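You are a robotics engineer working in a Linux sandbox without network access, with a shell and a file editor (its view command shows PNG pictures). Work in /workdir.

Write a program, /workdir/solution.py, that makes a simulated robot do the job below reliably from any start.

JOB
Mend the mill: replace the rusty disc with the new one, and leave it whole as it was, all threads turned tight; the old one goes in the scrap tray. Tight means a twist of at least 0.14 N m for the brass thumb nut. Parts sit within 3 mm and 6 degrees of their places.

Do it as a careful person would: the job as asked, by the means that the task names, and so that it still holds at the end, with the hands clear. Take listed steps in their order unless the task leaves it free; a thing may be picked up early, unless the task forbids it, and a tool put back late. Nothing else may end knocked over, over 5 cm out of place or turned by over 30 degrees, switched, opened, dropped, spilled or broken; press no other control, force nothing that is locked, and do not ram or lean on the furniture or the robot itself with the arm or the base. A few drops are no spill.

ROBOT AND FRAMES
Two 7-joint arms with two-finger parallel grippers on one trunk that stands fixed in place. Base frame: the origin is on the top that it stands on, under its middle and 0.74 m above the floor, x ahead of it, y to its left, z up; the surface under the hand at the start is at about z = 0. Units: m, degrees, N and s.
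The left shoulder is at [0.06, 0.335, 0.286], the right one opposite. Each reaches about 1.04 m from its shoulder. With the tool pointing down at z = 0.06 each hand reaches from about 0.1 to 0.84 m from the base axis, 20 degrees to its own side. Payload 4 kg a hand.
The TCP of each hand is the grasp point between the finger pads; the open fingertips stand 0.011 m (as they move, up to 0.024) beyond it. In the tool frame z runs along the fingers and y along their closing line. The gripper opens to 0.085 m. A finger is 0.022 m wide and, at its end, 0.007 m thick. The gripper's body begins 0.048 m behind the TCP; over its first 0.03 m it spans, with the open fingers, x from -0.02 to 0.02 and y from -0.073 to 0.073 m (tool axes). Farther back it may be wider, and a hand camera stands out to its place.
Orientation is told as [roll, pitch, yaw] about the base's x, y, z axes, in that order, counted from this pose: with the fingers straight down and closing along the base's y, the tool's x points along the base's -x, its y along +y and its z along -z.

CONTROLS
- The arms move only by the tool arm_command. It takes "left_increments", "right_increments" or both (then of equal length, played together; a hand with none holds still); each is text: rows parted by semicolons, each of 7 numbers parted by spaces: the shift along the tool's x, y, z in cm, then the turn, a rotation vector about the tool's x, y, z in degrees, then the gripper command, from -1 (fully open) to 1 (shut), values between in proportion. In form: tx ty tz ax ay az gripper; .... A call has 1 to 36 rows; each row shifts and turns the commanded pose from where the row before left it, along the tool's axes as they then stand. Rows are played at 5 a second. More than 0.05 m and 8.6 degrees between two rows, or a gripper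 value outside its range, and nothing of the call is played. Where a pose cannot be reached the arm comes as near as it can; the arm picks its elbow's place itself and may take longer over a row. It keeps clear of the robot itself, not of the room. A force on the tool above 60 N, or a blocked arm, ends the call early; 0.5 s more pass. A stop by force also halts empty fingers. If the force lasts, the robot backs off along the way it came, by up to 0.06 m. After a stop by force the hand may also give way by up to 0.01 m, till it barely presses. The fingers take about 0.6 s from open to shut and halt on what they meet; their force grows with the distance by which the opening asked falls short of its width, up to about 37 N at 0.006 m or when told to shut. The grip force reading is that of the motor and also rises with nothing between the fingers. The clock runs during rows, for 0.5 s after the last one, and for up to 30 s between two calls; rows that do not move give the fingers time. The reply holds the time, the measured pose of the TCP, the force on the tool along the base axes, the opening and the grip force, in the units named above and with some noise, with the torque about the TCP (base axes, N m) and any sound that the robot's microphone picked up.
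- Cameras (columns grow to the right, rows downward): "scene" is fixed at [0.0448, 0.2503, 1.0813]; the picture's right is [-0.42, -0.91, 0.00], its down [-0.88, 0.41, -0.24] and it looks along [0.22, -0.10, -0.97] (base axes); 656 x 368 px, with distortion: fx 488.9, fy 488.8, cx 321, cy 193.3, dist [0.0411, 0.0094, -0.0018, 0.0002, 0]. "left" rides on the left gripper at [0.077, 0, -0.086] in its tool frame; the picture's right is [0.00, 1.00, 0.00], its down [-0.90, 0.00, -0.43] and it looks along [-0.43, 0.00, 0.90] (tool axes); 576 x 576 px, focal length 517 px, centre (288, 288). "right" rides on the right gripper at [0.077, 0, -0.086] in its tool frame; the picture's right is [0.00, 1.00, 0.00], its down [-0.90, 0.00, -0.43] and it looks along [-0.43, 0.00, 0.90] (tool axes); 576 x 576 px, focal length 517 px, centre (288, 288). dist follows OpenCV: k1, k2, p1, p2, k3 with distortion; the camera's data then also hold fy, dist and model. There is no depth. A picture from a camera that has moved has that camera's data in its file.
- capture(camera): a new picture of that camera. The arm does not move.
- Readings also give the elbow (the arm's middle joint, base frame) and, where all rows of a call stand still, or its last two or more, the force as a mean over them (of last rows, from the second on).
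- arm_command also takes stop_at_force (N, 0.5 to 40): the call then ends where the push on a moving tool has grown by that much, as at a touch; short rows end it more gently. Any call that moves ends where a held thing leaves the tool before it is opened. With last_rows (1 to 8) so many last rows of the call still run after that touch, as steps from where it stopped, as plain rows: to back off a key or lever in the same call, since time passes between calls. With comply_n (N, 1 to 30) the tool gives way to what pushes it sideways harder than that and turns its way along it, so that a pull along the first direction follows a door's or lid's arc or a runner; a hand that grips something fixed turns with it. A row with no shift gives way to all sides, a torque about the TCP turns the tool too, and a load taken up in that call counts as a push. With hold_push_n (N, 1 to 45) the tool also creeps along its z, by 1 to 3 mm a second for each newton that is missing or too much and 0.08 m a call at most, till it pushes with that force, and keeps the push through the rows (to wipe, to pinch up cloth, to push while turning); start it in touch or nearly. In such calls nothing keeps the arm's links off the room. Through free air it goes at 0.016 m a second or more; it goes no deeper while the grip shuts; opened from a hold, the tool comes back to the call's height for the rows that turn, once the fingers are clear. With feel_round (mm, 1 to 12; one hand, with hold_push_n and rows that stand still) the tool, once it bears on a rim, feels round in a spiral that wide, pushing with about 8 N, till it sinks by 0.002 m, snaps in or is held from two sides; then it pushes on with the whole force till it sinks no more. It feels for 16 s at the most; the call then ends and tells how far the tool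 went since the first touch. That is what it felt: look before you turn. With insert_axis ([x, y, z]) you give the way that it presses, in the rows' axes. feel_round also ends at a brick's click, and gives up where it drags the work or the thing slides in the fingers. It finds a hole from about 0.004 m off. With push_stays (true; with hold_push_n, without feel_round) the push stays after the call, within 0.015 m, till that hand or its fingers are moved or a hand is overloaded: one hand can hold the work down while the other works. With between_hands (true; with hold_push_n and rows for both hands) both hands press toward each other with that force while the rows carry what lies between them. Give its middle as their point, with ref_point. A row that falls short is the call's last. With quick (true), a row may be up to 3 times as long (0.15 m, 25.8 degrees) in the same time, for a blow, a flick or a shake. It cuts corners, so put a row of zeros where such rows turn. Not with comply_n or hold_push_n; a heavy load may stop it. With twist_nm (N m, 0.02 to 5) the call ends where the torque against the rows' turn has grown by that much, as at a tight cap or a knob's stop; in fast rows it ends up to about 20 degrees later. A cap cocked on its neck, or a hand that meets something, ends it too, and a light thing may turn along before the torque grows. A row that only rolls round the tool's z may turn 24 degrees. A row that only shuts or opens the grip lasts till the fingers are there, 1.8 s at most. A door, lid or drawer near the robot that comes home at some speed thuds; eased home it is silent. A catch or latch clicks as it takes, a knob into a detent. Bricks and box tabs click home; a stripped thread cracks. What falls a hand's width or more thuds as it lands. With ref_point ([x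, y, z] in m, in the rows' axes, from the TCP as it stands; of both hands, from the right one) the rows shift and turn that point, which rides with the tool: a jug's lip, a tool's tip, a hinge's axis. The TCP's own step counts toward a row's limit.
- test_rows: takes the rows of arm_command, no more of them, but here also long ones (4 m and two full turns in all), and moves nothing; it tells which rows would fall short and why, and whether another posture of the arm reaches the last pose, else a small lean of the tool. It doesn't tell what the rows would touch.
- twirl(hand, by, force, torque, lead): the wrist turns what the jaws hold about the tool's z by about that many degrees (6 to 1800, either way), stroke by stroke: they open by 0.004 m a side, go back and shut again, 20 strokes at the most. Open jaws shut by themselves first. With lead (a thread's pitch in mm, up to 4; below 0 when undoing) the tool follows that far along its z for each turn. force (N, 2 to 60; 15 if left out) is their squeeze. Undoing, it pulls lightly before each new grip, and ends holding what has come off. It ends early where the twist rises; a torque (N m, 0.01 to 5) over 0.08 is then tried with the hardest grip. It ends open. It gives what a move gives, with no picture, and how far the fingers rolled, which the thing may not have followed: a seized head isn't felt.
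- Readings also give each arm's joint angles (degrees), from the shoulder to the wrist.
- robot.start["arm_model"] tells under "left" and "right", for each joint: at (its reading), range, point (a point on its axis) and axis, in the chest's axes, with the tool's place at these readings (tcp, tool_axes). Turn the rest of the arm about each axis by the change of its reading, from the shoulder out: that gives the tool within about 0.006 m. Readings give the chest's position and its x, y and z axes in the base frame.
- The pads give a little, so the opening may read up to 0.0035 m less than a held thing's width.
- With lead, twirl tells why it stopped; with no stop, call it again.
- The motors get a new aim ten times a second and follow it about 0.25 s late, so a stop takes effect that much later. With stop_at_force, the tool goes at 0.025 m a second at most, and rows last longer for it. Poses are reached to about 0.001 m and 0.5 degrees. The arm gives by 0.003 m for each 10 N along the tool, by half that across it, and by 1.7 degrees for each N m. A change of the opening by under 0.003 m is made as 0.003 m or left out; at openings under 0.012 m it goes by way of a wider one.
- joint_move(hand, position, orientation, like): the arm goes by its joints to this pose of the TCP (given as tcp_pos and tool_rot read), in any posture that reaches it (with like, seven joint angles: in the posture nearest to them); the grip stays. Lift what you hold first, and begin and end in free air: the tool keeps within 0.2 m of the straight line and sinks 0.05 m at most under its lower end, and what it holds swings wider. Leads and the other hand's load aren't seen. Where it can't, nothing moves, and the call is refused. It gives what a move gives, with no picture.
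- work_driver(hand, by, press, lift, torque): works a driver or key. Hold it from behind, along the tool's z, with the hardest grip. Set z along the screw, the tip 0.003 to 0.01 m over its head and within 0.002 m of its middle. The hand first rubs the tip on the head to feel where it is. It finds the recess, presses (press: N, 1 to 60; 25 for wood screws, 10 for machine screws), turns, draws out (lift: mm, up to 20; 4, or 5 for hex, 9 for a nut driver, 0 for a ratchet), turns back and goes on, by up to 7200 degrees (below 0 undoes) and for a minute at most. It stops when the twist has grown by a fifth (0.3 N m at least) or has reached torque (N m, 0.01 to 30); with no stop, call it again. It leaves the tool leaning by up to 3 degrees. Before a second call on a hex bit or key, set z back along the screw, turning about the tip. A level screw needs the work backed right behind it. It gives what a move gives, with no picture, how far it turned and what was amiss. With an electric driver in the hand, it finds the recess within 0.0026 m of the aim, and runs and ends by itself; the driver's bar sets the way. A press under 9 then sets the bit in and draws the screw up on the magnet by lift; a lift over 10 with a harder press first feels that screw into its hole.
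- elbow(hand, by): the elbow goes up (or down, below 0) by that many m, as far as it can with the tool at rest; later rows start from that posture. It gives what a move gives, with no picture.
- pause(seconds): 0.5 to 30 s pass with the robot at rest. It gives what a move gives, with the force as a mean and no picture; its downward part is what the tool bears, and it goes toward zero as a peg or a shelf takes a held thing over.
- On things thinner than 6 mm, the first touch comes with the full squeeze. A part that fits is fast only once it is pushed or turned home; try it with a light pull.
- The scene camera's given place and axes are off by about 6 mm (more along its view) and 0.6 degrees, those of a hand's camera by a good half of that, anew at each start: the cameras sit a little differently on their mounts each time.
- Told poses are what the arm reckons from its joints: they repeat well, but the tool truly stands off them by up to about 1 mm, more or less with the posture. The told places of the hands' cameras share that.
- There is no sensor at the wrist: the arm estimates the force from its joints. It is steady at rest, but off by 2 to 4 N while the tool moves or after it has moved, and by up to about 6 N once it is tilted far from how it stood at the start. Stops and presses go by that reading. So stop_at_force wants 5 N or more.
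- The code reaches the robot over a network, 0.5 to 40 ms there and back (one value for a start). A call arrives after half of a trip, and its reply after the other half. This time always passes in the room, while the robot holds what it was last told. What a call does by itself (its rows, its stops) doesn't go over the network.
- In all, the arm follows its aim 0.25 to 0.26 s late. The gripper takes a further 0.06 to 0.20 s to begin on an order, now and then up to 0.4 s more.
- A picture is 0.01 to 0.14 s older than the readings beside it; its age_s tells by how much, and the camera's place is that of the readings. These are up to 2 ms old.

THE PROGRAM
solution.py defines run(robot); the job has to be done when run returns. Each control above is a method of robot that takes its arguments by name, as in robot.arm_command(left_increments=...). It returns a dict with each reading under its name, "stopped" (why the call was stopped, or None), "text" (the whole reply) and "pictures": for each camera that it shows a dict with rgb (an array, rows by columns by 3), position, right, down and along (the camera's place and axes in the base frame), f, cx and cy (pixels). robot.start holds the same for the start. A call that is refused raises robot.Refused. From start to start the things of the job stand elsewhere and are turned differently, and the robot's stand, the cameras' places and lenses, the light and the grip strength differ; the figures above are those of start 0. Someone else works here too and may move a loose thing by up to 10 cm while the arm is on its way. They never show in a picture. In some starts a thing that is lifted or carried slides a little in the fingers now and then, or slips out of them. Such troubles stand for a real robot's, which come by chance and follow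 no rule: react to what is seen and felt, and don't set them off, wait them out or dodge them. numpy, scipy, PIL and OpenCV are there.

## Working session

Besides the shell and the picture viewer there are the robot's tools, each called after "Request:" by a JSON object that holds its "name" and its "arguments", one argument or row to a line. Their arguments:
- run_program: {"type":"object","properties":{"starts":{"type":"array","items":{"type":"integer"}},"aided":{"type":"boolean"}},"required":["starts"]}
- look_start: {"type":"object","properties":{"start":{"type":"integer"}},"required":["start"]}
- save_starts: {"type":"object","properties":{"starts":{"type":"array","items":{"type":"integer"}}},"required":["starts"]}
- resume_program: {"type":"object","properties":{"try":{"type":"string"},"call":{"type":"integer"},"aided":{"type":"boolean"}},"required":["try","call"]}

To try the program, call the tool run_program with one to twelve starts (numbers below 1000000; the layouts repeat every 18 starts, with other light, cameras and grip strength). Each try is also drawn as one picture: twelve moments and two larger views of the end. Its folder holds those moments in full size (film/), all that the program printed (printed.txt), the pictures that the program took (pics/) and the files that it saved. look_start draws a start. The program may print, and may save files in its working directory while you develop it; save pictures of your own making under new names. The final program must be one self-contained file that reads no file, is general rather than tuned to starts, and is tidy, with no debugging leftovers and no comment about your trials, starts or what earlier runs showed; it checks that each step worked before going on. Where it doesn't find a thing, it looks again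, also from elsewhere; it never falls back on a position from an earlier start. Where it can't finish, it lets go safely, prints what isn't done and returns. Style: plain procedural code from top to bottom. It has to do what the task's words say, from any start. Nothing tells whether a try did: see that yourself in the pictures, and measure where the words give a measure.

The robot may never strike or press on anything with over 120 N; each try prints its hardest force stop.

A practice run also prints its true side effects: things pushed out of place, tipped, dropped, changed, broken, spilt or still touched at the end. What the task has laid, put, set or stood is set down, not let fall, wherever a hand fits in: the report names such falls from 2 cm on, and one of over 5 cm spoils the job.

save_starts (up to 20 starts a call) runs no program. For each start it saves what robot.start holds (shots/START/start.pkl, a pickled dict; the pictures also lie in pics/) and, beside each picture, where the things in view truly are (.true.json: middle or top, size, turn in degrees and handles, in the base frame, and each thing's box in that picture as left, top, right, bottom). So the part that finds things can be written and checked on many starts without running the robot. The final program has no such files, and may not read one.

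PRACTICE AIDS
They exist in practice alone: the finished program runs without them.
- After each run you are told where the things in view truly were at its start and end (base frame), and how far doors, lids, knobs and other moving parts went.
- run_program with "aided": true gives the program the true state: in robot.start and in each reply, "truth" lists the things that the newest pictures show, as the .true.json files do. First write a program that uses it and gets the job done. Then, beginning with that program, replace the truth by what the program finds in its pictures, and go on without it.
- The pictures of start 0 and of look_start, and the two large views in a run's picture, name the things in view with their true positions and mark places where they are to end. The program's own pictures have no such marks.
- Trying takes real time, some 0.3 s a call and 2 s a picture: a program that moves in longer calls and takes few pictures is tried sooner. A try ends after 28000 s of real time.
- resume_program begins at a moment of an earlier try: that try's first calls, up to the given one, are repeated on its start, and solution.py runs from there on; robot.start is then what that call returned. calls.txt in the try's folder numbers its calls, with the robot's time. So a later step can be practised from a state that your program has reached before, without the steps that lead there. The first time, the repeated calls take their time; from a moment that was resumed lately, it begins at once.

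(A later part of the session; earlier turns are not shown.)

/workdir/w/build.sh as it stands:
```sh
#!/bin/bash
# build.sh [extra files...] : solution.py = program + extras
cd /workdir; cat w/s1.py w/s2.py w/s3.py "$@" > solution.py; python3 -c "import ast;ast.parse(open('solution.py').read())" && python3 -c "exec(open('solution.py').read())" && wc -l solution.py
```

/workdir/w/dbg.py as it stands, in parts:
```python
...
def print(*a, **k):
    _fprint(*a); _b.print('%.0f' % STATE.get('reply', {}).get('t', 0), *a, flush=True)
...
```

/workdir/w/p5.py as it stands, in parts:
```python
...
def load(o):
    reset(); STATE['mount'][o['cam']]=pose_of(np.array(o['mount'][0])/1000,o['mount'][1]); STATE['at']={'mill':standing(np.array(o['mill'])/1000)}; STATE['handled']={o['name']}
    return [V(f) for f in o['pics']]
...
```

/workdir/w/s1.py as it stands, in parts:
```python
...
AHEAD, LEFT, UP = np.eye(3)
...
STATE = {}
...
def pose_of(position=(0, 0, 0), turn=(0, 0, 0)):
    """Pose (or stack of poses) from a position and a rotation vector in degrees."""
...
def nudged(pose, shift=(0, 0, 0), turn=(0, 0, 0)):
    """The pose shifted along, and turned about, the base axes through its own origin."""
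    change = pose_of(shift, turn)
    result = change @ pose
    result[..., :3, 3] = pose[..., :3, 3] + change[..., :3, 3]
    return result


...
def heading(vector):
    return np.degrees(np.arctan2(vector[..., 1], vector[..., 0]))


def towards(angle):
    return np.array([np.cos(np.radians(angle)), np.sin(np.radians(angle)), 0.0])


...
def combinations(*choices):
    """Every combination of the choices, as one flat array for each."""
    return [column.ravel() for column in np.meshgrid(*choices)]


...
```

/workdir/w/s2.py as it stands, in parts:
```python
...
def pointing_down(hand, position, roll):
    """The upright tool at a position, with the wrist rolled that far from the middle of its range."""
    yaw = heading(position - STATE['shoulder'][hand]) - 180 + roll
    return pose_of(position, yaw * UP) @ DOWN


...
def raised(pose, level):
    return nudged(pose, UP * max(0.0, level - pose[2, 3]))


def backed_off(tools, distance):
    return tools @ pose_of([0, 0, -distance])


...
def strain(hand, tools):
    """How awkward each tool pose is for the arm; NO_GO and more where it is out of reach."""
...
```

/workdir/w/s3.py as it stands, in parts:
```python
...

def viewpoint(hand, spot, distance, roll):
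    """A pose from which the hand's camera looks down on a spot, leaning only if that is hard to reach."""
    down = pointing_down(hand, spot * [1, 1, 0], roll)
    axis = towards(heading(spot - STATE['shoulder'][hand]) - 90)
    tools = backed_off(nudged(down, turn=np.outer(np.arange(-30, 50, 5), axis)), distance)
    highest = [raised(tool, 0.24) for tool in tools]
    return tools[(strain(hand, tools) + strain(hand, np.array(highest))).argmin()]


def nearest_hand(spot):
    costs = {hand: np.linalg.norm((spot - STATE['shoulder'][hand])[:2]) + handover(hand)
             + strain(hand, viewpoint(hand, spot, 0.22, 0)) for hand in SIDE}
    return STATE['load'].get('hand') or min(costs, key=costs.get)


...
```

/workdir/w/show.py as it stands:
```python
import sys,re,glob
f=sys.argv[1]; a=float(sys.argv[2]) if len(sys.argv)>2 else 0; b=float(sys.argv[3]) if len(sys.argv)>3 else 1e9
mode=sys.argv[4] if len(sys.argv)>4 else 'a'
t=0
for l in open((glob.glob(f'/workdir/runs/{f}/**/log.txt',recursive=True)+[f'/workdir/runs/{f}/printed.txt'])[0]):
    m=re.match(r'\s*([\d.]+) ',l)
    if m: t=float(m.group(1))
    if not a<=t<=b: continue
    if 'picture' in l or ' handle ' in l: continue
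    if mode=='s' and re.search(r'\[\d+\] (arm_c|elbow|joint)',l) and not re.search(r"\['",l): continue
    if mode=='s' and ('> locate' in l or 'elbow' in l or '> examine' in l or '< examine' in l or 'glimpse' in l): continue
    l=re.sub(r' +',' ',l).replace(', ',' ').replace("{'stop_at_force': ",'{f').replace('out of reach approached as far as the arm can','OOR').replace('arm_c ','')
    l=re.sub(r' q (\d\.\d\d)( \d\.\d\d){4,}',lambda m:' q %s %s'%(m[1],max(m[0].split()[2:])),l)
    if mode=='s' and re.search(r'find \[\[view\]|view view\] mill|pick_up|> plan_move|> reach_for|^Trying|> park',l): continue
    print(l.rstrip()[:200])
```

Request:
{"name": "run_program", "arguments": {
  "starts": [2033,2034,2035,2036,2037,2038,2039,2040,2041,2042,2043,2044],
  "aided": true
}}

```text
start 2033: the program ran to its end; ended at 925 s after 346 calls; force stops 0; side effects: none; picture: runs/052_start2033/film.png
truly, at the start (base frame, m): food mill bowl middle [0.32, 0.188, 0.059], turned -129.0 degrees; new disc middle [0.214, -0.067, 0.025], turned -13.0 degrees; mill crank middle [0.28, 0.145, 0.098], turned -129.0 degrees; brass thumb nut middle [0.288, 0.155, 0.116], turned -129.0 degrees; rusty disc middle [0.288, 0.156, 0.075], turned -129.0 degrees; scrap tray top [0.36, -0.23, 0.004], turned -90.0 degrees; scrap tray middle [0.36, -0.23, 0.011], turned -90.0 degrees
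truly, at the end (base frame, m): food mill bowl middle [0.317, 0.186, 0.059], turned -132.0 degrees; new disc middle [0.284, 0.156, 0.075], turned -77.0 degrees; mill crank middle [0.275, 0.146, 0.098], turned -132.0 degrees; brass thumb nut middle [0.284, 0.156, 0.116], turned 103.0 degrees; rusty disc middle [0.361, -0.23, 0.029], turned -97.0 degrees; scrap tray top [0.36, -0.23, 0.004], turned -90.0 degrees; crank rest middle [0.371, 0.445, 0.03], turned -90.0 degrees; scrap tray middle [0.36, -0.23, 0.011], turned -90.0 degrees; leaflet middle [0.635, 0.251, 0.133], turned -80.0 degrees
508 Trying again: the new disc slipped out of the fingers.
921 The mill is mended.

start 2034: the program ran to its end; ended at 864 s after 323 calls; force stops 0; side effects: none; picture: runs/052_start2034/film.png
truly, at the start (base frame, m): food mill bowl middle [0.274, 0.275, 0.059], turned -95.0 degrees; new disc middle [0.348, 0.004, 0.025], turned 13.0 degrees; mill crank middle [0.264, 0.218, 0.098], turned -95.0 degrees; brass thumb nut middle [0.265, 0.231, 0.116], turned -95.0 degrees; rusty disc middle [0.265, 0.231, 0.075], turned -95.0 degrees; scrap tray top [0.31, -0.18, 0.004], turned -90.0 degrees; scrap tray middle [0.31, -0.18, 0.011], turned -90.0 degrees; leaflet middle [0.596, 0.288, 0.133], turned -98.0 degrees; crank rest middle [0.32, 0.495, 0.03], turned -90.0 degrees
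truly, at the end (base frame, m): food mill bowl middle [0.276, 0.275, 0.059], turned -95.0 degrees; new disc middle [0.267, 0.231, 0.075], turned 38.0 degrees; mill crank middle [0.266, 0.217, 0.098], turned -97.0 degrees; brass thumb nut middle [0.267, 0.23, 0.116], turned 134.0 degrees; rusty disc middle [0.31, -0.18, 0.029], turned -45.0 degrees; scrap tray top [0.31, -0.18, 0.004], turned -90.0 degrees; leaflet middle [0.596, 0.288, 0.133], turned -98.0 degrees; crank rest middle [0.32, 0.496, 0.03], turned -90.0 degrees; scrap tray middle [0.31, -0.18, 0.011], turned -90.0 degrees
861 The mill is mended.

start 2035: the program ran to its end; ended at 932 s after 347 calls; force stops 0; side effects: none; picture: runs/052_start2035/film.png
truly, at the start (base frame, m): food mill bowl middle [0.317, 0.185, 0.059], turned -71.0 degrees; new disc middle [0.4, -0.06, 0.025], turned 152.0 degrees; mill crank middle [0.332, 0.129, 0.098], turned -71.0 degrees; brass thumb nut middle [0.328, 0.141, 0.116], turned -71.0 degrees; rusty disc middle [0.328, 0.141, 0.075], turned -71.0 degrees; scrap tray top [0.36, -0.23, 0.004], turned -90.0 degrees; leaflet middle [0.613, 0.285, 0.133], turned -81.0 degrees; crank rest middle [0.37, 0.445, 0.03], turned -90.0 degrees; scrap tray middle [0.36, -0.23, 0.011], turned -90.0 degrees
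truly, at the end (base frame, m): food mill bowl middle [0.317, 0.183, 0.059], turned -73.0 degrees; new disc middle [0.326, 0.139, 0.075], turned 174.0 degrees; mill crank middle [0.329, 0.126, 0.098], turned -73.0 degrees; brass thumb nut middle [0.326, 0.138, 0.116], turned 96.0 degrees; rusty disc middle [0.359, -0.23, 0.029], turned -119.0 degrees; scrap tray top [0.36, -0.23, 0.004], turned -90.0 degrees; crank rest middle [0.371, 0.445, 0.03], turned -90.0 degrees; scrap tray middle [0.36, -0.23, 0.011], turned -90.0 degrees; leaflet middle [0.613, 0.285, 0.133], turned -81.0 degrees
438 Trying again: the old disc slipped out of the fingers.
928 The mill is mended.

start 2036: the program ran to its end; ended at 846 s after 316 calls; force stops 0; side effects: none; picture: runs/052_start2036/film.png
truly, at the start (base frame, m): food mill bowl middle [0.328, 0.206, 0.059], turned -112.0 degrees; new disc middle [0.401, -0.061, 0.025], turned -90.0 degrees; mill crank middle [0.302, 0.154, 0.098], turned -112.0 degrees; brass thumb nut middle [0.307, 0.166, 0.116], turned -112.0 degrees; rusty disc middle [0.307, 0.166, 0.075], turned -112.0 degrees; scrap tray top [0.36, -0.23, 0.004], turned -90.0 degrees; crank rest middle [0.37, 0.445, 0.03], turned -90.0 degrees; leaflet middle [0.654, 0.08, 0.133], turned -86.0 degrees; scrap tray middle [0.36, -0.23, 0.011], turned -90.0 degrees
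truly, at the end (base frame, m): food mill bowl middle [0.33, 0.207, 0.059], turned -115.0 degrees; new disc middle [0.307, 0.169, 0.075], turned -85.0 degrees; mill crank middle [0.301, 0.157, 0.098], turned -117.0 degrees; brass thumb nut middle [0.307, 0.168, 0.116], turned 98.0 degrees; rusty disc middle [0.361, -0.229, 0.029], turned -78.0 degrees; scrap tray top [0.36, -0.23, 0.004], turned -90.0 degrees; crank rest middle [0.371, 0.445, 0.03], turned -90.0 degrees; scrap tray middle [0.36, -0.23, 0.011], turned -90.0 degrees
843 The mill is mended.

start 2037: the program ran to its end; ended at 541 s after 227 calls; force stops 0; side effects: none; picture: runs/052_start2037/film.png
truly, at the start (base frame, m): food mill bowl middle [0.358, 0.226, 0.059], turned -82.0 degrees; new disc middle [0.152, 0.019, 0.025], turned -60.0 degrees; mill crank middle [0.361, 0.168, 0.098], turned -82.0 degrees; brass thumb nut middle [0.359, 0.181, 0.116], turned -82.0 degrees; rusty disc middle [0.359, 0.181, 0.075], turned -82.0 degrees; scrap tray top [0.31, -0.18, 0.004], turned -90.0 degrees; leaflet middle [0.603, 0.297, 0.133], turned -93.0 degrees; scrap tray middle [0.31, -0.18, 0.011], turned -90.0 degrees; crank rest middle [0.32, 0.495, 0.03], turned -90.0 degrees
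truly, at the end (base frame, m): food mill bowl middle [0.358, 0.226, 0.059], turned -83.0 degrees; new disc middle [0.152, 0.019, 0.025], turned -60.0 degrees; mill crank middle [0.31, 0.488, 0.058], turned -135.0 degrees; brass thumb nut middle [0.459, -0.022, 0.009], turned 122.0 degrees; rusty disc middle [0.311, -0.179, 0.029], turned -124.0 degrees; scrap tray top [0.31, -0.18, 0.004], turned -90.0 degrees; crank rest middle [0.32, 0.496, 0.03], turned -90.0 degrees; scrap tray middle [0.31, -0.18, 0.011], turned -90.0 degrees; leaflet middle [0.603, 0.297, 0.133], turned -93.0 degrees
479 Trying again: the right hand was held up on its way.
507 Trying again: the right hand was held up on its way.
535 Stopped: PRACTICE CUT: the right hand was held up on its way. Not done: new disc to the mill, crank to the mill, nut to the mill, nut turned tight.

start 2038: the program ran to its end; ended at 804 s after 296 calls; force stops 0; side effects: none; picture: runs/052_start2038/film.png
truly, at the start (base frame, m): food mill bowl middle [0.451, 0.016, 0.059], turned -8.0 degrees; new disc middle [0.703, -0.008, 0.025], turned 106.0 degrees; mill crank middle [0.508, 0.004, 0.098], turned -8.0 degrees; brass thumb nut middle [0.495, 0.005, 0.116], turned -8.0 degrees; rusty disc middle [0.495, 0.005, 0.075], turned -8.0 degrees; scrap tray top [0.88, 0.01, 0.004], turned 0.0 degrees; leaflet middle [0.597, 0.307, 0.133], turned 5.0 degrees; crank rest middle [0.205, 0.02, 0.03], turned 0.0 degrees
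truly, at the end (base frame, m): food mill bowl middle [0.45, 0.018, 0.059], turned -7.0 degrees; new disc middle [0.494, 0.009, 0.075], turned 111.0 degrees; mill crank middle [0.507, 0.007, 0.098], turned -8.0 degrees; brass thumb nut middle [0.494, 0.008, 0.116], turned -157.0 degrees; rusty disc middle [0.881, 0.011, 0.029], turned -102.0 degrees; scrap tray top [0.88, 0.01, 0.004], turned 0.0 degrees; leaflet middle [0.597, 0.307, 0.133], turned 5.0 degrees
800 The mill is mended.

start 2039: the program ran to its end; ended at 826 s after 311 calls; force stops 0; side effects: none; picture: runs/052_start2039/film.png
truly, at the start (base frame, m): food mill bowl middle [0.247, 0.201, 0.059], turned -100.0 degrees; new disc middle [0.34, -0.06, 0.025], turned -1.0 degrees; mill crank middle [0.233, 0.144, 0.098], turned -100.0 degrees; brass thumb nut middle [0.235, 0.157, 0.116], turned -100.0 degrees; rusty disc middle [0.235, 0.157, 0.075], turned -100.0 degrees; scrap tray top [0.26, -0.23, 0.004], turned -90.0 degrees; leaflet middle [0.531, 0.22, 0.133], turned -84.0 degrees; crank rest middle [0.27, 0.445, 0.03], turned -90.0 degrees; scrap tray middle [0.26, -0.23, 0.011], turned -90.0 degrees
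truly, at the end (base frame, m): food mill bowl middle [0.248, 0.2, 0.059], turned -99.0 degrees; new disc middle [0.237, 0.156, 0.075], turned 20.0 degrees; mill crank middle [0.234, 0.143, 0.098], turned -100.0 degrees; brass thumb nut middle [0.236, 0.156, 0.116], turned 158.0 degrees; rusty disc middle [0.261, -0.229, 0.029], turned -30.0 degrees; scrap tray top [0.26, -0.23, 0.004], turned -90.0 degrees; leaflet middle [0.531, 0.22, 0.133], turned -84.0 degrees; crank rest middle [0.272, 0.446, 0.03], turned -90.0 degrees; scrap tray middle [0.26, -0.23, 0.011], turned -90.0 degrees
823 The mill is mended.

start 2040: the program ran to its end; ended at 1008 s after 365 calls; force stops 0; side effects: none; picture: runs/052_start2040/film.png
truly, at the start (base frame, m): food mill bowl middle [0.238, 0.222, 0.059], turned -86.0 degrees; new disc middle [0.299, -0.001, 0.025], turned -80.0 degrees; mill crank middle [0.238, 0.164, 0.098], turned -86.0 degrees; brass thumb nut middle [0.237, 0.177, 0.116], turned -86.0 degrees; rusty disc middle [0.237, 0.177, 0.075], turned -86.0 degrees; scrap tray top [0.31, -0.18, 0.004], turned -90.0 degrees; leaflet middle [0.496, 0.151, 0.133], turned -84.0 degrees; crank rest middle [0.32, 0.495, 0.03], turned -90.0 degrees; scrap tray middle [0.31, -0.18, 0.011], turned -90.0 degrees
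truly, at the end (base frame, m): food mill bowl middle [0.237, 0.219, 0.059], turned -88.0 degrees; new disc middle [0.234, 0.174, 0.075], turned -68.0 degrees; mill crank middle [0.234, 0.161, 0.098], turned -88.0 degrees; brass thumb nut middle [0.234, 0.174, 0.116], turned 99.0 degrees; rusty disc middle [0.31, -0.18, 0.029], turned -12.0 degrees; scrap tray top [0.31, -0.18, 0.004], turned -90.0 degrees; leaflet middle [0.496, 0.151, 0.133], turned -84.0 degrees; crank rest middle [0.32, 0.495, 0.03], turned -90.0 degrees; scrap tray middle [0.31, -0.18, 0.011], turned -90.0 degrees
524 Trying again: the new disc slipped out of the fingers.
1003 The mill is mended.

start 2041: the program ran to its end; ended at 998 s after 364 calls; force stops 0; side effects: none; picture: runs/052_start2041/film.png
truly, at the start (base frame, m): food mill bowl middle [0.336, 0.319, 0.059], turned -96.0 degrees; new disc middle [0.356, 0.058, 0.025], turned 34.0 degrees; mill crank middle [0.326, 0.262, 0.098], turned -96.0 degrees; brass thumb nut middle [0.327, 0.275, 0.116], turned -96.0 degrees; rusty disc middle [0.327, 0.275, 0.075], turned -96.0 degrees; scrap tray top [0.31, -0.13, 0.004], turned -90.0 degrees; crank rest middle [0.32, 0.545, 0.03], turned -90.0 degrees; scrap tray middle [0.31, -0.13, 0.011], turned -90.0 degrees; leaflet middle [0.606, 0.295, 0.133], turned -92.0 degrees
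truly, at the end (base frame, m): food mill bowl middle [0.337, 0.319, 0.059], turned -95.0 degrees; new disc middle [0.328, 0.275, 0.075], turned 60.0 degrees; mill crank middle [0.327, 0.262, 0.098], turned -94.0 degrees; brass thumb nut middle [0.328, 0.275, 0.116], turned 97.0 degrees; rusty disc middle [0.31, -0.129, 0.029], turned -33.0 degrees; scrap tray top [0.31, -0.13, 0.004], turned -90.0 degrees; leaflet middle [0.606, 0.295, 0.133], turned -92.0 degrees; crank rest middle [0.32, 0.546, 0.03], turned -90.0 degrees; scrap tray middle [0.31, -0.13, 0.011], turned -90.0 degrees
429 Trying again: the old disc slipped out of the fingers.
996 The mill is mended.

start 2042: the program ran to its end; ended at 849 s after 314 calls; force stops 0; side effects: none; picture: runs/052_start2042/film.png
truly, at the start (base frame, m): food mill bowl middle [0.3, 0.219, 0.059], turned -98.0 degrees; new disc middle [0.374, -0.02, 0.025], turned -126.0 degrees; mill crank middle [0.287, 0.163, 0.098], turned -98.0 degrees; brass thumb nut middle [0.289, 0.175, 0.116], turned -98.0 degrees; rusty disc middle [0.289, 0.175, 0.075], turned -98.0 degrees; scrap tray top [0.36, -0.23, 0.004], turned -90.0 degrees; crank rest middle [0.37, 0.445, 0.03], turned -90.0 degrees; leaflet middle [0.586, 0.105, 0.133], turned -95.0 degrees; scrap tray middle [0.36, -0.23, 0.011], turned -90.0 degrees
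truly, at the end (base frame, m): food mill bowl middle [0.298, 0.217, 0.059], turned -100.0 degrees; new disc middle [0.286, 0.174, 0.075], turned -120.0 degrees; mill crank middle [0.283, 0.16, 0.098], turned -102.0 degrees; brass thumb nut middle [0.286, 0.173, 0.116], turned 94.0 degrees; rusty disc middle [0.361, -0.23, 0.029], turned -76.0 degrees; scrap tray top [0.36, -0.23, 0.004], turned -90.0 degrees; scrap tray middle [0.36, -0.23, 0.011], turned -90.0 degrees; crank rest middle [0.371, 0.445, 0.03], turned -90.0 degrees; leaflet middle [0.586, 0.105, 0.133], turned -95.0 degrees
846 The mill is mended.

start 2043: the program ran to its end; ended at 845 s after 309 calls; force stops 0; side effects: none; picture: runs/052_start2043/film.png
truly, at the start (base frame, m): food mill bowl middle [0.337, 0.204, 0.059], turned -103.0 degrees; new disc middle [0.24, -0.025, 0.025], turned 88.0 degrees; mill crank middle [0.32, 0.149, 0.098], turned -103.0 degrees; brass thumb nut middle [0.323, 0.161, 0.116], turned -103.0 degrees; rusty disc middle [0.323, 0.161, 0.075], turned -103.0 degrees; scrap tray top [0.31, -0.18, 0.004], turned -90.0 degrees; scrap tray middle [0.31, -0.18, 0.011], turned -90.0 degrees; leaflet middle [0.603, 0.151, 0.133], turned -97.0 degrees; crank rest middle [0.32, 0.495, 0.03], turned -90.0 degrees
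truly, at the end (base frame, m): food mill bowl middle [0.338, 0.199, 0.059], turned -104.0 degrees; new disc middle [0.323, 0.157, 0.075], turned 87.0 degrees; mill crank middle [0.32, 0.143, 0.098], turned -103.0 degrees; brass thumb nut middle [0.323, 0.156, 0.116], turned 160.0 degrees; rusty disc middle [0.31, -0.18, 0.029], turned -134.0 degrees; scrap tray top [0.31, -0.18, 0.004], turned -90.0 degrees; crank rest middle [0.321, 0.495, 0.03], turned -90.0 degrees; scrap tray middle [0.31, -0.18, 0.011], turned -90.0 degrees; leaflet middle [0.603, 0.151, 0.133], turned -97.0 degrees
842 The mill is mended.

start 2044: the program ran to its end; ended at 858 s after 318 calls; force stops 0; side effects: none; picture: runs/052_start2044/film.png
truly, at the start (base frame, m): food mill bowl middle [0.283, 0.188, 0.059], turned -112.0 degrees; new disc middle [0.412, -0.065, 0.025], turned 106.0 degrees; mill crank middle [0.258, 0.136, 0.098], turned -112.0 degrees; brass thumb nut middle [0.262, 0.148, 0.116], turned -112.0 degrees; rusty disc middle [0.262, 0.148, 0.075], turned -112.0 degrees; scrap tray top [0.36, -0.23, 0.004], turned -90.0 degrees; leaflet middle [0.615, 0.058, 0.133], turned -88.0 degrees; scrap tray middle [0.36, -0.23, 0.011], turned -90.0 degrees
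truly, at the end (base frame, m): food mill bowl middle [0.283, 0.186, 0.059], turned -114.0 degrees; new disc middle [0.261, 0.147, 0.075], turned 117.0 degrees; mill crank middle [0.254, 0.135, 0.098], turned -115.0 degrees; brass thumb nut middle [0.26, 0.146, 0.116], turned 122.0 degrees; rusty disc middle [0.361, -0.226, 0.029], turned -57.0 degrees; scrap tray top [0.36, -0.23, 0.004], turned -90.0 degrees; crank rest middle [0.371, 0.445, 0.03], turned -90.0 degrees; scrap tray middle [0.36, -0.23, 0.011], turned -90.0 degrees
854 The mill is mended.
```

```bash
cd /workdir && python3 w/show.py 052_start2037 440 540 a | cut -c1-330 | head -64; ls -d runs/04*_start{3,2001,2019} runs/03*_start3 2>/dev/null
```

```text
 440.2 [177] r 18 {f10} [358.4 181.1 99.2] [0.0 -0.2 -112.7] F [-1.2 -1.2 0.1] Tz 0.03 w 0.0424 q [58 49 -2 70 1 61 6] e [230 -61 561]
 441.3 [178] r 1 [358.4 181.1 99.3] [0.0 -0.1 -112.8] F [-0.9 -1.1 0.3] Tz -0.02 w 0.0172 q [58 49 -2 70 1 61 6] e [230 -61 561]
 441.3 < pick_up = tray
 441.3 > locate [tray]
 441.3 > set_down [tray]
 445.3 [179] r 17 {f10} [358.4 181.6 179.2] [0.0 -0.1 -112.7] F [2.0 0.8 -1.6] Tz -0.01 w 0.0172 q [58 44 -2 63 1 72 6] e [218 -81 585]
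 446.0 [180] joint r 1 [358.4 181.5 178.8] [0.0 -0.2 -112.7] F [2.1 0.7 -1.5] Tz -0.01 w 0.0172 q [58 44 -2 63 1 72 6] e [218 -81 585]
 446.0 - measure_load [view old disc] = None (357.6 182.3 129.8 y-111.5 t0.4) held(0.6 -1.1 49.0 y178.8 t179.4) q 0.37 0.72 TRUE c(359 182 155) y-84.0 t0 z[0.129 0.18]
 448.8 [182] joint r 1 [389.2 2.8 179.9] [-0.1 -0.2 -132.2] F [-1.2 0.4 -2.6] Tz -0.01 w 0.0172 q [46 28 1 93 0 58 3] e [203 -188 655]
 450.9 [183] joint r 1 [310.0 -180.6 180.1] [-0.2 -0.8 -151.5] F [-0.3 1.0 0.0] Tz 0.01 w 0.0172 q [33 8 3 123 -1 48 0] e [115 -299 701]
 450.9 - measure_load [view old disc] = None (309.1 -180.4 130.7 y-149.4 t0.6) held(-0.0 -0.5 49.4 y177.9 t179.6) q 0.71 0.86 TRUE c(310 -181 156) y-122.0 t1 z[0.129 0.182]
 456.5 [185] r 22 {f10} [309.9 -179.8 76.3] [0.0 -0.5 -152.4] F [-0.7 0.5 0.4] Tz 0.04 w 0.0172 q [30 23 0 132 0 24 -2] e [205 -250 673]
 459.1 [186] r 10 {f6} [310.7 -179.2 53.3] [0.0 -0.4 -152.4] F [-0.3 0.8 0.7] Tz 0.0 w 0.0172 q [30 27 0 133 0 19 -2] e [228 -235 660] ['stopped in row 10 (right hand): the force on the tool changed b
 460.2 [187] r 1 [310.7 -179.2 53.3] [0.0 -0.4 -152.4] F [-0.3 0.9 0.6] Tz -0.01 w 0.0424 q [30 27 0 133 0 19 -2] e [228 -235 660]
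 464.3 [188] r 18 {f10} [311.3 -179.0 133.5] [0.0 -0.4 -152.4] F [-0.4 -0.2 -1.5] Tz -0.14 w 0.0424 q [30 14 0 128 0 37 -2] e [153 -281 693]
 464.3 - track [view tray 0.45] = True (309.5 -179.2 0.0 y-90.3 t0.0) q 0.95 TRUE c(310 -180 11) y-90.0 t0 z[0.0 0.022]
 464.3 - track [view old disc] = True (310.0 -178.6 4.0 y-150.3 t0.0) q 0.85 TRUE c(311 -179 29) y-124.0 t0 z[0.004 0.054]
 464.3 > locate [mill]
 464.3 > locate [tray]
 464.3 > locate [old disc]
 464.3 > bring [new disc mill]
 464.3 > locate [mill]
 464.3 > locate [mill]
 464.3 > locate [new disc]
 464.3 > examine [new disc (148.7 23.2 0.0 y0.0 t0.0)]
 465.5 [190] r 1 [311.2 -179.0 133.3] [0.0 -0.4 -152.4] F [-0.3 -0.3 -1.7] Tz -0.14 w 0.0853 q [30 14 0 128 0 37 -2] e [153 -281 693]
 468.9 [191] joint r 1 [255.9 -64.9 146.9] [0.3 0.1 177.1] F [-0.3 -1.5 -1.8] Tz 0.0 w 0.0853 q [53 16 0 121 0 42 -56] e [135 -236 689]
 472.3 [192] joint r 1 [149.1 23.2 160.2] [0.2 -0.1 146.7] F [0.1 -0.3 -1.1] Tz -0.06 w 0.0853 q [76 18 0 114 0 47 -108] e [98 -200 683]
 478.6 [194] joint r 1 [148.4 22.9 160.1] [0.1 -0.1 -103.5] F [-0.6 0.1 -1.0] Tz -0.09 w 0.0853 q [73 18 -3 114 1 47 -1] e [105 -202 684]
 478.6 REFUSED joint_move it found no way there; nothing moved [[ 0.133 -0.043 0.147] [23.662 -8.311 4.857] arr(7,)]
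 478.6 [196] test_rows right hand would fall short: row 1 (row 1: joint 4 at its end (1 is at the shoulder); short by 0.009 m and 14.0 degrees; no clear posture reaches the last pose from here; it doe
 478.6 > recover [new disc the right hand was held up on its way]
Trying again: the right hand was held up on its way.
 479.9 [197] r 1 [148.4 22.8 160.1] [0.1 -0.1 -103.5] F [-0.7 0.0 -1.0] Tz -0.09 w 0.0421 q [73 18 -3 114 1 47 -1] e [105 -202 684]
 483.2 [198] r 14 {f10} [148.5 23.0 220.6] [0.1 -0.1 -103.5] F [0.6 -0.9 -2.7] Tz -0.17 w 0.0421 q [72 13 -4 108 1 58 0] e [95 -238 695]
 483.2 > locate [mill]
 483.2 > examine [mill (358.4 181.2 0.0 y-82.7 t0.0)]
 483.2 > examine_mill [right [0.358 0.181 0. ]]
 484.8 [199] r 1 [148.5 22.9 220.4] [0.1 -0.1 -103.5] F [0.4 -0.8 -2.9] Tz -0.17 w 0.0853 q [72 13 -4 108 1 58 0] e [95 -238 695]
 491.1 [200] joint r 1 [329.3 130.4 334.9] [-9.4 -3.2 130.5] F [-1.2 -1.5 -1.2] Tz -0.13 w 0.0853 q [60 23 1 72 0 74 -109] e [147 -186 672]
 497.4 [202] joint r 1 [329.2 129.9 334.7] [-0.2 9.9 -119.7] F [-0.5 1.1 -0.5] Tz -0.09 w 0.0853 q [58 23 -2 72 0 74 0] e [153 -191 672]
 503.8 [204] joint r 1 [328.7 129.9 334.9] [9.6 -3.5 -10.1] F [1.0 -1.4 -1.0] Tz -0.09 w 0.0853 q [60 23 1 73 0 73 111] e [147 -190 673]
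 503.8 - find [[view view view] mill [0.358 0.181 0. ] 0.15] = [(358.6 181.4 -0.2 y0.0 t0.0) 0.978] TRUE c(358 226 59) y-83.0 t0 z[0.0 0.118]
 503.8 < examine_mill = [(358.6 181.4 -0.2 y-82.7 t0.0) 0.978]
 503.8 < examine = [(358.6 181.4 -0.2 y-82.7 t0.0) 0.978]
 503.8 > locate [mill]
 503.8 > locate [new disc]
 503.8 > examine [new disc (148.7 23.2 0.0 y0.0 t0.0)]
 507.3 [206] joint r 1 [229.1 85.8 247.1] [16.7 -5.9 -2.4] F [1.6 -0.3 -1.5] Tz 0.03 w 0.0853 q [63 11 -4 108 0 42 110] e [102 -257 698]
 507.3 REFUSED joint_move it found no way there; nothing moved [[ 0.133 -0.043 0.158] [23.662 -8.311 4.857] arr(7,)]
 507.3 [207] test_rows right hand would fall short: row 1 (row 1: joint 4 at its end (1 is at the shoulder); short by 0.01 m and 1.0 degrees; no clear posture reaches the last pose from here; it does 
 507.3 > recover [new disc the right hand was held up on its way]
Trying again: the right hand was held up on its way.
 508.4 [208] r 1 [229.3 84.8 246.5] [16.6 -5.8 -2.4] F [1.3 -0.4 -1.1] Tz 0.04 w 0.0421 q [63 11 -4 108 0 42 110] e [102 -257 698]
 508.4 > locate [mill]
 508.4 > examine [mill (358.6 181.4 0.0 y-82.7 t0.0)]
 508.4 > examine_mill [right [0.359 0.181 0. ]]
 509.6 [209] r 1 [229.3 84.9 246.6] [16.6 -5.8 -2.4] F [1.4 -0.5 -1.0] Tz 0.04 w 0.0853 q [63 11 -4 108 0 42 110] e [102 -257 698]
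 511.9 [210] joint r 1 [329.0 129.7 334.5] [9.2 -3.3 -10.0] F [-0.5 -2.3 -1.7] Tz -0.08 w 0.0853 q [58 23 -1 72 0 74 110] e [152 -190 672]
 518.3 [212] joint r 1 [328.9 130.3 334.4] [0.3 9.9 -119.8] F [-0.4 1.0 -0.9] Tz -0.03 w 0.0853 q [60 23 0 72 0 74 0] e [148 -187 671]
 524.6 [214] joint r 1 [328.8 130.1 334.8] [-9.5 -3.2 130.6] F [0.1 -0.9 -0.4] Tz -0.08 w 0.0853 q [59 23 0 72 0 74 -109] e [148 -189 671]
 524.6 - find [[view view view] mill [0.359 0.181 0. ] 0.15] = [(358.5 181.4 -0.3 y0.0 t0.0) 0.978] TRUE c(358 226 59) y-83.0 t0 z[0.0 0.118]
 524.6 < examine_mill = [(358.5 181.4 -0.3 y-82.7 t0.0) 0.978]
 524.6 < examine = [(358.5 181.4 -0.3 y-82.7 t0.0) 0.978]
runs/037_start3
runs/038_start3
runs/044_start2001
runs/048_start2019
```

```bash
cd /workdir && cp w/s3.py w/s3.py.bak14 && python3 - <<'EOF'
s=open('w/s3.py').read()
a=s.index("def viewpoint("); b=s.index("def nearest_hand(")
s=s[:a]+'''def viewpoint(hand, spot, distance, roll):
    """A pose from which the hand's camera looks down on a spot; it leans or turns only where it has to."""
    lean, turn = combinations(np.arange(-30, 50, 5), np.arange(-50, 51, 25))
    downs = pointing_down(hand, spot * [1, 1, 0], roll) @ pose_of(turn=np.outer(turn, UP))
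    axis = towards(heading(spot - STATE['shoulder'][hand]) - 90)
    tools = backed_off(nudged(downs, turn=np.outer(lean, axis)), distance)
    highest = np.array([raised(tool, 0.24) for tool in tools])
    return tools[(strain(hand, tools) + strain(hand, highest) + abs(turn) / 12).argmin()]


'''+s[b:]
open('w/s3.py','w').write(s)
EOF
cat > /tmp/vp.py <<'EOF'
import numpy as np,json
def env(f3):
    g={}; exec(''.join(open(f).read() for f in ('/workdir/w/s1.py','/workdir/w/s2.py',f3)),g); return g
G=[env('/workdir/w/s3.py.bak14'),env('/workdir/w/s3.py')]
N={'food mill bowl':'mill','new disc':'new disc','scrap tray':'tray','crank rest':'rest','brass thumb nut':'nut'}
for s in range(18):
    T={}
    for c in ('scene','left','right'):
        for t in json.load(open(f'/workdir/shots/{s}/pics/000_{c}.true.json'))['things']:
            if 'centre' in t and t['name'] in N: T[N[t['name']]]=np.array(t['centre'])*[1,1,0]
    if 'nut' in T: T['mill']=T.pop('nut')
    for g in G: g['STATE'].update({'at':{n:g['standing'](p) for n,p in T.items()},'sure':set(T),'missed':{'left':[],'right':[]},'load':{},'shoulder':{'left':np.array([0.06,0.335,0.286]),'right':np.array([0.06,-0.335,0.286])}})
    seen=set()
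    for n,p in T.items():
      for w in ('left','right'):
        for g in G: g['STATE']['working']=w
        hs=[g['nearest_hand'](p) for g in G]; h=hs[1]
        if hs[0]!=hs[1]: print(s,n,'hand differs',hs)
        if (n,h) in seen: continue
        seen.add((n,h))
        for d in ((0.34,0.21) if n=='mill' else (0.16,)):
            for r in (110,0,-110):
                v=[g['viewpoint'](h,p,d,r) for g in G]; g=G[1]
                post=[np.linalg.norm(g['outward'](x,np.array([[0,0,0],[0.105,0,-0.1],[0,0,-0.2]]))[:,:2],axis=1).min() for x in v]
                if not np.allclose(*v) or post[1]<0.15 or g['strain'](h,v[1])>4:
                    print(s,n,np.round(p[:2],2),h,d,r,' -> '.join('roll %.0f lean %.0f post %.3f strain %.1f'%(g['posture'](h,x)[-1],180-g['tilt_of'](x),q,g['strain'](h,x)) for x,q in zip(v,post)))
EOF
python3 /tmp/vp.py
```

```text
3 new disc [0.15 0.02] left 0.16 -110 roll -110 lean 15 post 0.094 strain 7.5 -> roll -135 lean 15 post 0.138 strain 2.9
3 new disc [0.15 0.02] right 0.16 110 roll 110 lean 25 post 0.096 strain 1016.4 -> roll 60 lean 5 post 0.141 strain 3.0
4 rest [0.2  0.02] left 0.16 -110 roll -110 lean 15 post 0.139 strain 2.5 -> roll -85 lean 10 post 0.151 strain 0.9
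4 rest [0.2  0.02] right 0.16 110 roll 110 lean 10 post 0.135 strain 3.5 -> roll 60 lean 0 post 0.174 strain 0.2
17 new disc [ 0.21 -0.07] left 0.16 -110 roll -110 lean 0 post 0.129 strain 3.2 -> roll -85 lean 5 post 0.144 strain 1.1
```

```bash
cd /workdir && cat > /tmp/vm.py <<'EOF'
import numpy as np,time
g={}; exec(''.join(open(f'/workdir/w/s{i}.py').read() for i in (1,2,3)),g); S=g['STATE']
S.update({'at':{'mill':g['standing']((0.33,0.18)),'rest':g['standing']((0.32,0.495)),'tray':g['standing']((0.31,-0.18))},'sure':{'mill','rest','tray'},'missed':{'left':[],'right':[]},'load':{},'shoulder':{'left':np.array([0.06,0.335,0.286]),'right':np.array([0.06,-0.335,0.286])}})
ys=np.arange(0.7,-0.51,-0.05); t=time.time()
print('      '+' '.join('%3d'%round(y*100) for y in ys))
for x in (0.08,0.12,0.16,0.2,0.25,0.3,0.4,0.5,0.6,0.7,0.8,0.9):
    row=[]
    for y in ys:
        p=np.array([x,y,0]); bad={h:sum(g['strain'](h,g['viewpoint'](h,p,0.16,r))>=1000 for r in (110,0,-110)) for h in ('left','right')}; c=''
        for w in ('left','right'):
            S['working']=w; h=g['nearest_hand'](p); c+=h[0] if not bad[h] else ('!' if not bad[g['other'](h)] else str(bad[h]))
        row.append('%3s'%c)
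    print('%.2f  '%x+' '.join(row))
print(time.time()-t)
EOF
python3 /tmp/vm.py
```

```text
       70  65  60  55  50  45  40  35  30  25  20  15  10   5   0  -5 -10 -15 -20 -25 -30 -35 -40 -45 -50
0.08   ll  ll  ll  ll  ll  ll  ll  ll  ll  ll  ll  ll  ll  ll  33  rr  rr  rr  rr  rr  rr  rr  rr  rr  rr
0.12   ll  ll  ll  ll  ll  ll  ll  ll  ll  ll  ll  ll  ll  ll  lr  rr  rr  rr  rr  rr  rr  rr  rr  rr  rr
0.16   ll  ll  ll  ll  ll  ll  ll  ll  ll  ll  ll  ll  ll  ll  lr  rr  rr  rr  rr  rr  rr  rr  rr  rr  rr
0.20   ll  ll  ll  ll  ll  ll  ll  ll  ll  ll  ll  ll  lr  lr  lr  lr  lr  rr  rr  rr  rr  rr  rr  rr  rr
0.25   ll  ll  ll  ll  ll  ll  ll  ll  ll  ll  ll  ll  lr  lr  lr  lr  lr  rr  rr  rr  rr  rr  rr  rr  rr
0.30   ll  ll  ll  ll  ll  ll  ll  ll  ll  ll  ll  lr  lr  lr  lr  lr  lr  rr  rr  rr  rr  rr  rr  rr  rr
0.40   ll  ll  ll  ll  ll  ll  ll  ll  ll  ll  lr  lr  lr  lr  lr  lr  lr  rr  rr  rr  rr  rr  rr  rr  rr
0.50   ll  ll  ll  ll  ll  ll  ll  ll  ll  ll  lr  lr  lr  lr  lr  lr  lr  rr  rr  rr  rr  rr  rr  rr  rr
0.60   ll  ll  ll  ll  ll  ll  ll  ll  ll  ll  lr  lr  lr  lr  lr  lr  lr  lr  lr  rr  rr  rr  rr  rr  rr
0.70   ll  ll  ll  ll  ll  ll  ll  ll  ll  ll  ll  ll  lr  lr  lr  lr  lr  rr  rr  rr  rr  rr  rr  rr  rr
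0.80   ll  ll  ll  ll  ll  ll  ll  ll  ll  ll  ll  ll  lr  lr  lr  lr  lr  rr  rr  rr  rr  rr  rr  rr  rr
0.90   ll  ll  ll  ll  ll  ll  ll  ll  ll  ll  ll  ll  lr  lr  lr  lr  lr  rr  rr  rr  rr  rr  rr  rr  rr
5.669539451599121
```

```bash
cd /workdir && w/build.sh w/dbg.py
```

```text
1674 solution.py
```

Request:
{"name": "run_program", "arguments": {
  "starts": [2037,2055,2073,2091,2056,2074,2051,2069],
  "aided": true
}}

```text
start 2037: the program ran to its end; ended at 864 s after 317 calls; force stops 0; side effects: none; picture: runs/053_start2037/film.png
truly, at the start (base frame, m): food mill bowl middle [0.358, 0.226, 0.059], turned -82.0 degrees; new disc middle [0.152, 0.019, 0.025], turned -60.0 degrees; mill crank middle [0.361, 0.168, 0.098], turned -82.0 degrees; brass thumb nut middle [0.359, 0.181, 0.116], turned -82.0 degrees; rusty disc middle [0.359, 0.181, 0.075], turned -82.0 degrees; scrap tray top [0.31, -0.18, 0.004], turned -90.0 degrees; leaflet middle [0.603, 0.297, 0.133], turned -93.0 degrees; scrap tray middle [0.31, -0.18, 0.011], turned -90.0 degrees; crank rest middle [0.32, 0.495, 0.03], turned -90.0 degrees
truly, at the end (base frame, m): food mill bowl middle [0.356, 0.224, 0.059], turned -85.0 degrees; new disc middle [0.356, 0.179, 0.075], turned -9.0 degrees; mill crank middle [0.357, 0.166, 0.098], turned -85.0 degrees; brass thumb nut middle [0.356, 0.179, 0.116], turned 141.0 degrees; rusty disc middle [0.309, -0.18, 0.029], turned -128.0 degrees; scrap tray top [0.31, -0.18, 0.004], turned -90.0 degrees; leaflet middle [0.603, 0.297, 0.133], turned -93.0 degrees; crank rest middle [0.32, 0.497, 0.03], turned -90.0 degrees; scrap tray middle [0.31, -0.18, 0.011], turned -90.0 degrees
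861 The mill is mended.

start 2055: the program ran to its end; ended at 830 s after 312 calls; force stops 0; side effects: none; picture: runs/053_start2055/film.png
truly, at the start (base frame, m): food mill bowl middle [0.357, 0.227, 0.059], turned -82.0 degrees; new disc middle [0.152, 0.019, 0.025], turned -60.0 degrees; mill crank middle [0.361, 0.169, 0.098], turned -82.0 degrees; brass thumb nut middle [0.359, 0.181, 0.116], turned -82.0 degrees; rusty disc middle [0.359, 0.181, 0.075], turned -82.0 degrees; scrap tray top [0.31, -0.18, 0.004], turned -90.0 degrees; leaflet middle [0.603, 0.297, 0.133], turned -93.0 degrees; crank rest middle [0.32, 0.495, 0.03], turned -90.0 degrees; scrap tray middle [0.31, -0.18, 0.011], turned -90.0 degrees
truly, at the end (base frame, m): food mill bowl middle [0.356, 0.223, 0.059], turned -85.0 degrees; new disc middle [0.356, 0.177, 0.075], turned -3.0 degrees; mill crank middle [0.357, 0.164, 0.098], turned -86.0 degrees; brass thumb nut middle [0.356, 0.177, 0.116], turned 139.0 degrees; rusty disc middle [0.309, -0.18, 0.029], turned -125.0 degrees; scrap tray top [0.31, -0.18, 0.004], turned -90.0 degrees; leaflet middle [0.603, 0.297, 0.133], turned -93.0 degrees; crank rest middle [0.32, 0.495, 0.03], turned -90.0 degrees; scrap tray middle [0.31, -0.18, 0.011], turned -90.0 degrees
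828 The mill is mended.

start 2073: the program ran to its end; ended at 938 s after 350 calls; force stops 0; side effects: none; picture: runs/053_start2073/film.png
truly, at the start (base frame, m): food mill bowl middle [0.357, 0.227, 0.059], turned -82.0 degrees; new disc middle [0.152, 0.019, 0.025], turned -60.0 degrees; mill crank middle [0.361, 0.169, 0.098], turned -82.0 degrees; brass thumb nut middle [0.359, 0.181, 0.116], turned -82.0 degrees; rusty disc middle [0.359, 0.181, 0.075], turned -82.0 degrees; scrap tray top [0.31, -0.18, 0.004], turned -90.0 degrees; leaflet middle [0.603, 0.297, 0.133], turned -93.0 degrees; crank rest middle [0.32, 0.495, 0.03], turned -90.0 degrees; scrap tray middle [0.31, -0.18, 0.011], turned -90.0 degrees
truly, at the end (base frame, m): food mill bowl middle [0.358, 0.224, 0.059], turned -85.0 degrees; new disc middle [0.358, 0.179, 0.075], turned -4.0 degrees; mill crank middle [0.359, 0.165, 0.098], turned -85.0 degrees; brass thumb nut middle [0.357, 0.179, 0.116], turned 117.0 degrees; rusty disc middle [0.309, -0.18, 0.029], turned -127.0 degrees; scrap tray top [0.31, -0.18, 0.004], turned -90.0 degrees; leaflet middle [0.603, 0.297, 0.133], turned -93.0 degrees; crank rest middle [0.32, 0.496, 0.03], turned -90.0 degrees; scrap tray middle [0.31, -0.18, 0.011], turned -90.0 degrees
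610 Trying again: the nut is not where it was.
935 The mill is mended.

start 2091: the program ran to its end; ended at 864 s after 319 calls; force stops 0; side effects: none; picture: runs/053_start2091/film.png
truly, at the start (base frame, m): food mill bowl middle [0.357, 0.227, 0.059], turned -82.0 degrees; new disc middle [0.152, 0.019, 0.025], turned -60.0 degrees; mill crank middle [0.361, 0.169, 0.098], turned -82.0 degrees; brass thumb nut middle [0.359, 0.181, 0.116], turned -82.0 degrees; rusty disc middle [0.359, 0.181, 0.075], turned -82.0 degrees; scrap tray top [0.31, -0.18, 0.004], turned -90.0 degrees; scrap tray middle [0.31, -0.18, 0.011], turned -90.0 degrees; leaflet middle [0.603, 0.297, 0.133], turned -93.0 degrees; crank rest middle [0.32, 0.495, 0.03], turned -90.0 degrees
truly, at the end (base frame, m): food mill bowl middle [0.358, 0.222, 0.059], turned -83.0 degrees; new disc middle [0.358, 0.177, 0.075], turned -2.0 degrees; mill crank middle [0.36, 0.163, 0.098], turned -83.0 degrees; brass thumb nut middle [0.358, 0.176, 0.116], turned 139.0 degrees; rusty disc middle [0.311, -0.179, 0.029], turned -102.0 degrees; scrap tray top [0.31, -0.18, 0.004], turned -90.0 degrees; leaflet middle [0.603, 0.297, 0.133], turned -93.0 degrees; scrap tray middle [0.31, -0.18, 0.011], turned -90.0 degrees
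861 The mill is mended.

start 2056: the program ran to its end; ended at 2328 s after 731 calls; force stops 0; side effects: none; picture: runs/053_start2056/film.png
truly, at the start (base frame, m): food mill bowl middle [0.451, 0.015, 0.059], turned -8.0 degrees; new disc middle [0.703, -0.008, 0.025], turned 106.0 degrees; mill crank middle [0.508, 0.003, 0.098], turned -8.0 degrees; brass thumb nut middle [0.495, 0.005, 0.116], turned -8.0 degrees; rusty disc middle [0.495, 0.005, 0.075], turned -8.0 degrees; scrap tray top [0.88, 0.01, 0.004], turned 0.0 degrees; leaflet middle [0.597, 0.307, 0.133], turned 5.0 degrees; crank rest middle [0.205, 0.02, 0.03], turned 0.0 degrees
truly, at the end (base frame, m): food mill bowl middle [0.451, 0.014, 0.059], turned -8.0 degrees; new disc middle [0.495, 0.003, 0.075], turned 100.0 degrees; mill crank middle [0.508, 0.001, 0.098], turned -9.0 degrees; brass thumb nut middle [0.495, 0.003, 0.116], turned 31.0 degrees; rusty disc middle [0.882, 0.009, 0.029], turned 89.0 degrees; scrap tray top [0.88, 0.01, 0.004], turned 0.0 degrees; leaflet middle [0.597, 0.307, 0.133], turned 5.0 degrees
566 Trying again: the nut slipped out of the fingers.
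1792 Trying again: the nut slipped out of the fingers.
2016 Trying again: the nut slipped out of the fingers.
2324 The mill is mended.

start 2074: the program ran to its end; ended at 855 s after 311 calls; force stops 0; side effects: none; picture: runs/053_start2074/film.png
truly, at the start (base frame, m): food mill bowl middle [0.451, 0.015, 0.059], turned -8.0 degrees; new disc middle [0.703, -0.008, 0.025], turned 106.0 degrees; mill crank middle [0.508, 0.003, 0.098], turned -8.0 degrees; brass thumb nut middle [0.495, 0.005, 0.116], turned -8.0 degrees; rusty disc middle [0.495, 0.005, 0.075], turned -8.0 degrees; scrap tray top [0.88, 0.01, 0.004], turned 0.0 degrees; leaflet middle [0.597, 0.307, 0.133], turned 5.0 degrees; crank rest middle [0.205, 0.02, 0.03], turned 0.0 degrees
truly, at the end (base frame, m): food mill bowl middle [0.452, 0.016, 0.059], turned -8.0 degrees; new disc middle [0.496, 0.004, 0.075], turned 98.0 degrees; mill crank middle [0.509, 0.002, 0.098], turned -9.0 degrees; brass thumb nut middle [0.496, 0.005, 0.116], turned -100.0 degrees; rusty disc middle [0.881, 0.01, 0.029], turned 76.0 degrees; scrap tray top [0.88, 0.01, 0.004], turned 0.0 degrees; leaflet middle [0.597, 0.307, 0.133], turned 5.0 degrees
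851 The mill is mended.

start 2051: the program ran to its end; ended at 870 s after 322 calls; force stops 0; side effects: none; picture: runs/053_start2051/film.png
truly, at the start (base frame, m): food mill bowl middle [0.32, 0.188, 0.059], turned -129.0 degrees; new disc middle [0.214, -0.067, 0.025], turned -13.0 degrees; mill crank middle [0.28, 0.146, 0.098], turned -129.0 degrees; brass thumb nut middle [0.288, 0.156, 0.116], turned -129.0 degrees; rusty disc middle [0.288, 0.156, 0.075], turned -129.0 degrees; scrap tray top [0.36, -0.23, 0.004], turned -90.0 degrees; crank rest middle [0.37, 0.445, 0.03], turned -90.0 degrees; leaflet middle [0.635, 0.251, 0.133], turned -80.0 degrees; scrap tray middle [0.36, -0.23, 0.011], turned -90.0 degrees
truly, at the end (base frame, m): food mill bowl middle [0.317, 0.185, 0.059], turned -129.0 degrees; new disc middle [0.286, 0.154, 0.075], turned -108.0 degrees; mill crank middle [0.277, 0.144, 0.098], turned -129.0 degrees; brass thumb nut middle [0.285, 0.153, 0.116], turned -175.0 degrees; rusty disc middle [0.36, -0.229, 0.029], turned -76.0 degrees; scrap tray top [0.36, -0.23, 0.004], turned -90.0 degrees; crank rest middle [0.37, 0.445, 0.03], turned -90.0 degrees; scrap tray middle [0.36, -0.23, 0.011], turned -90.0 degrees; leaflet middle [0.635, 0.251, 0.133], turned -80.0 degrees
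866 The mill is mended.

start 2069: the program ran to its end; ended at 729 s after 284 calls; force stops 0; side effects: none; picture: runs/053_start2069/film.png
truly, at the start (base frame, m): food mill bowl middle [0.32, 0.188, 0.059], turned -129.0 degrees; new disc middle [0.214, -0.067, 0.025], turned -13.0 degrees; mill crank middle [0.28, 0.146, 0.098], turned -129.0 degrees; brass thumb nut middle [0.288, 0.156, 0.116], turned -129.0 degrees; rusty disc middle [0.288, 0.156, 0.075], turned -129.0 degrees; scrap tray top [0.36, -0.23, 0.004], turned -90.0 degrees; scrap tray middle [0.36, -0.23, 0.011], turned -90.0 degrees; leaflet middle [0.635, 0.251, 0.133], turned -80.0 degrees
truly, at the end (base frame, m): food mill bowl middle [0.321, 0.189, 0.059], turned -124.0 degrees; new disc middle [0.214, -0.067, 0.025], turned -13.0 degrees; mill crank middle [0.356, 0.445, 0.057], turned -180.0 degrees; brass thumb nut middle [0.382, -0.02, 0.009], turned 105.0 degrees; rusty disc middle [0.36, -0.229, 0.029], turned -77.0 degrees; scrap tray top [0.36, -0.23, 0.004], turned -90.0 degrees; crank rest middle [0.37, 0.445, 0.03], turned -90.0 degrees; scrap tray middle [0.36, -0.23, 0.011], turned -90.0 degrees; leaflet middle [0.635, 0.251, 0.133], turned -80.0 degrees
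328 Trying again: the crank slipped out of the fingers.
615 Trying again: the right hand was held up on its way.
666 Trying again: the right hand was held up on its way.
717 Stopped: PRACTICE CUT: the right hand was held up on its way. Not done: new disc to the mill, crank to the mill, nut to the mill, nut turned tight.
```

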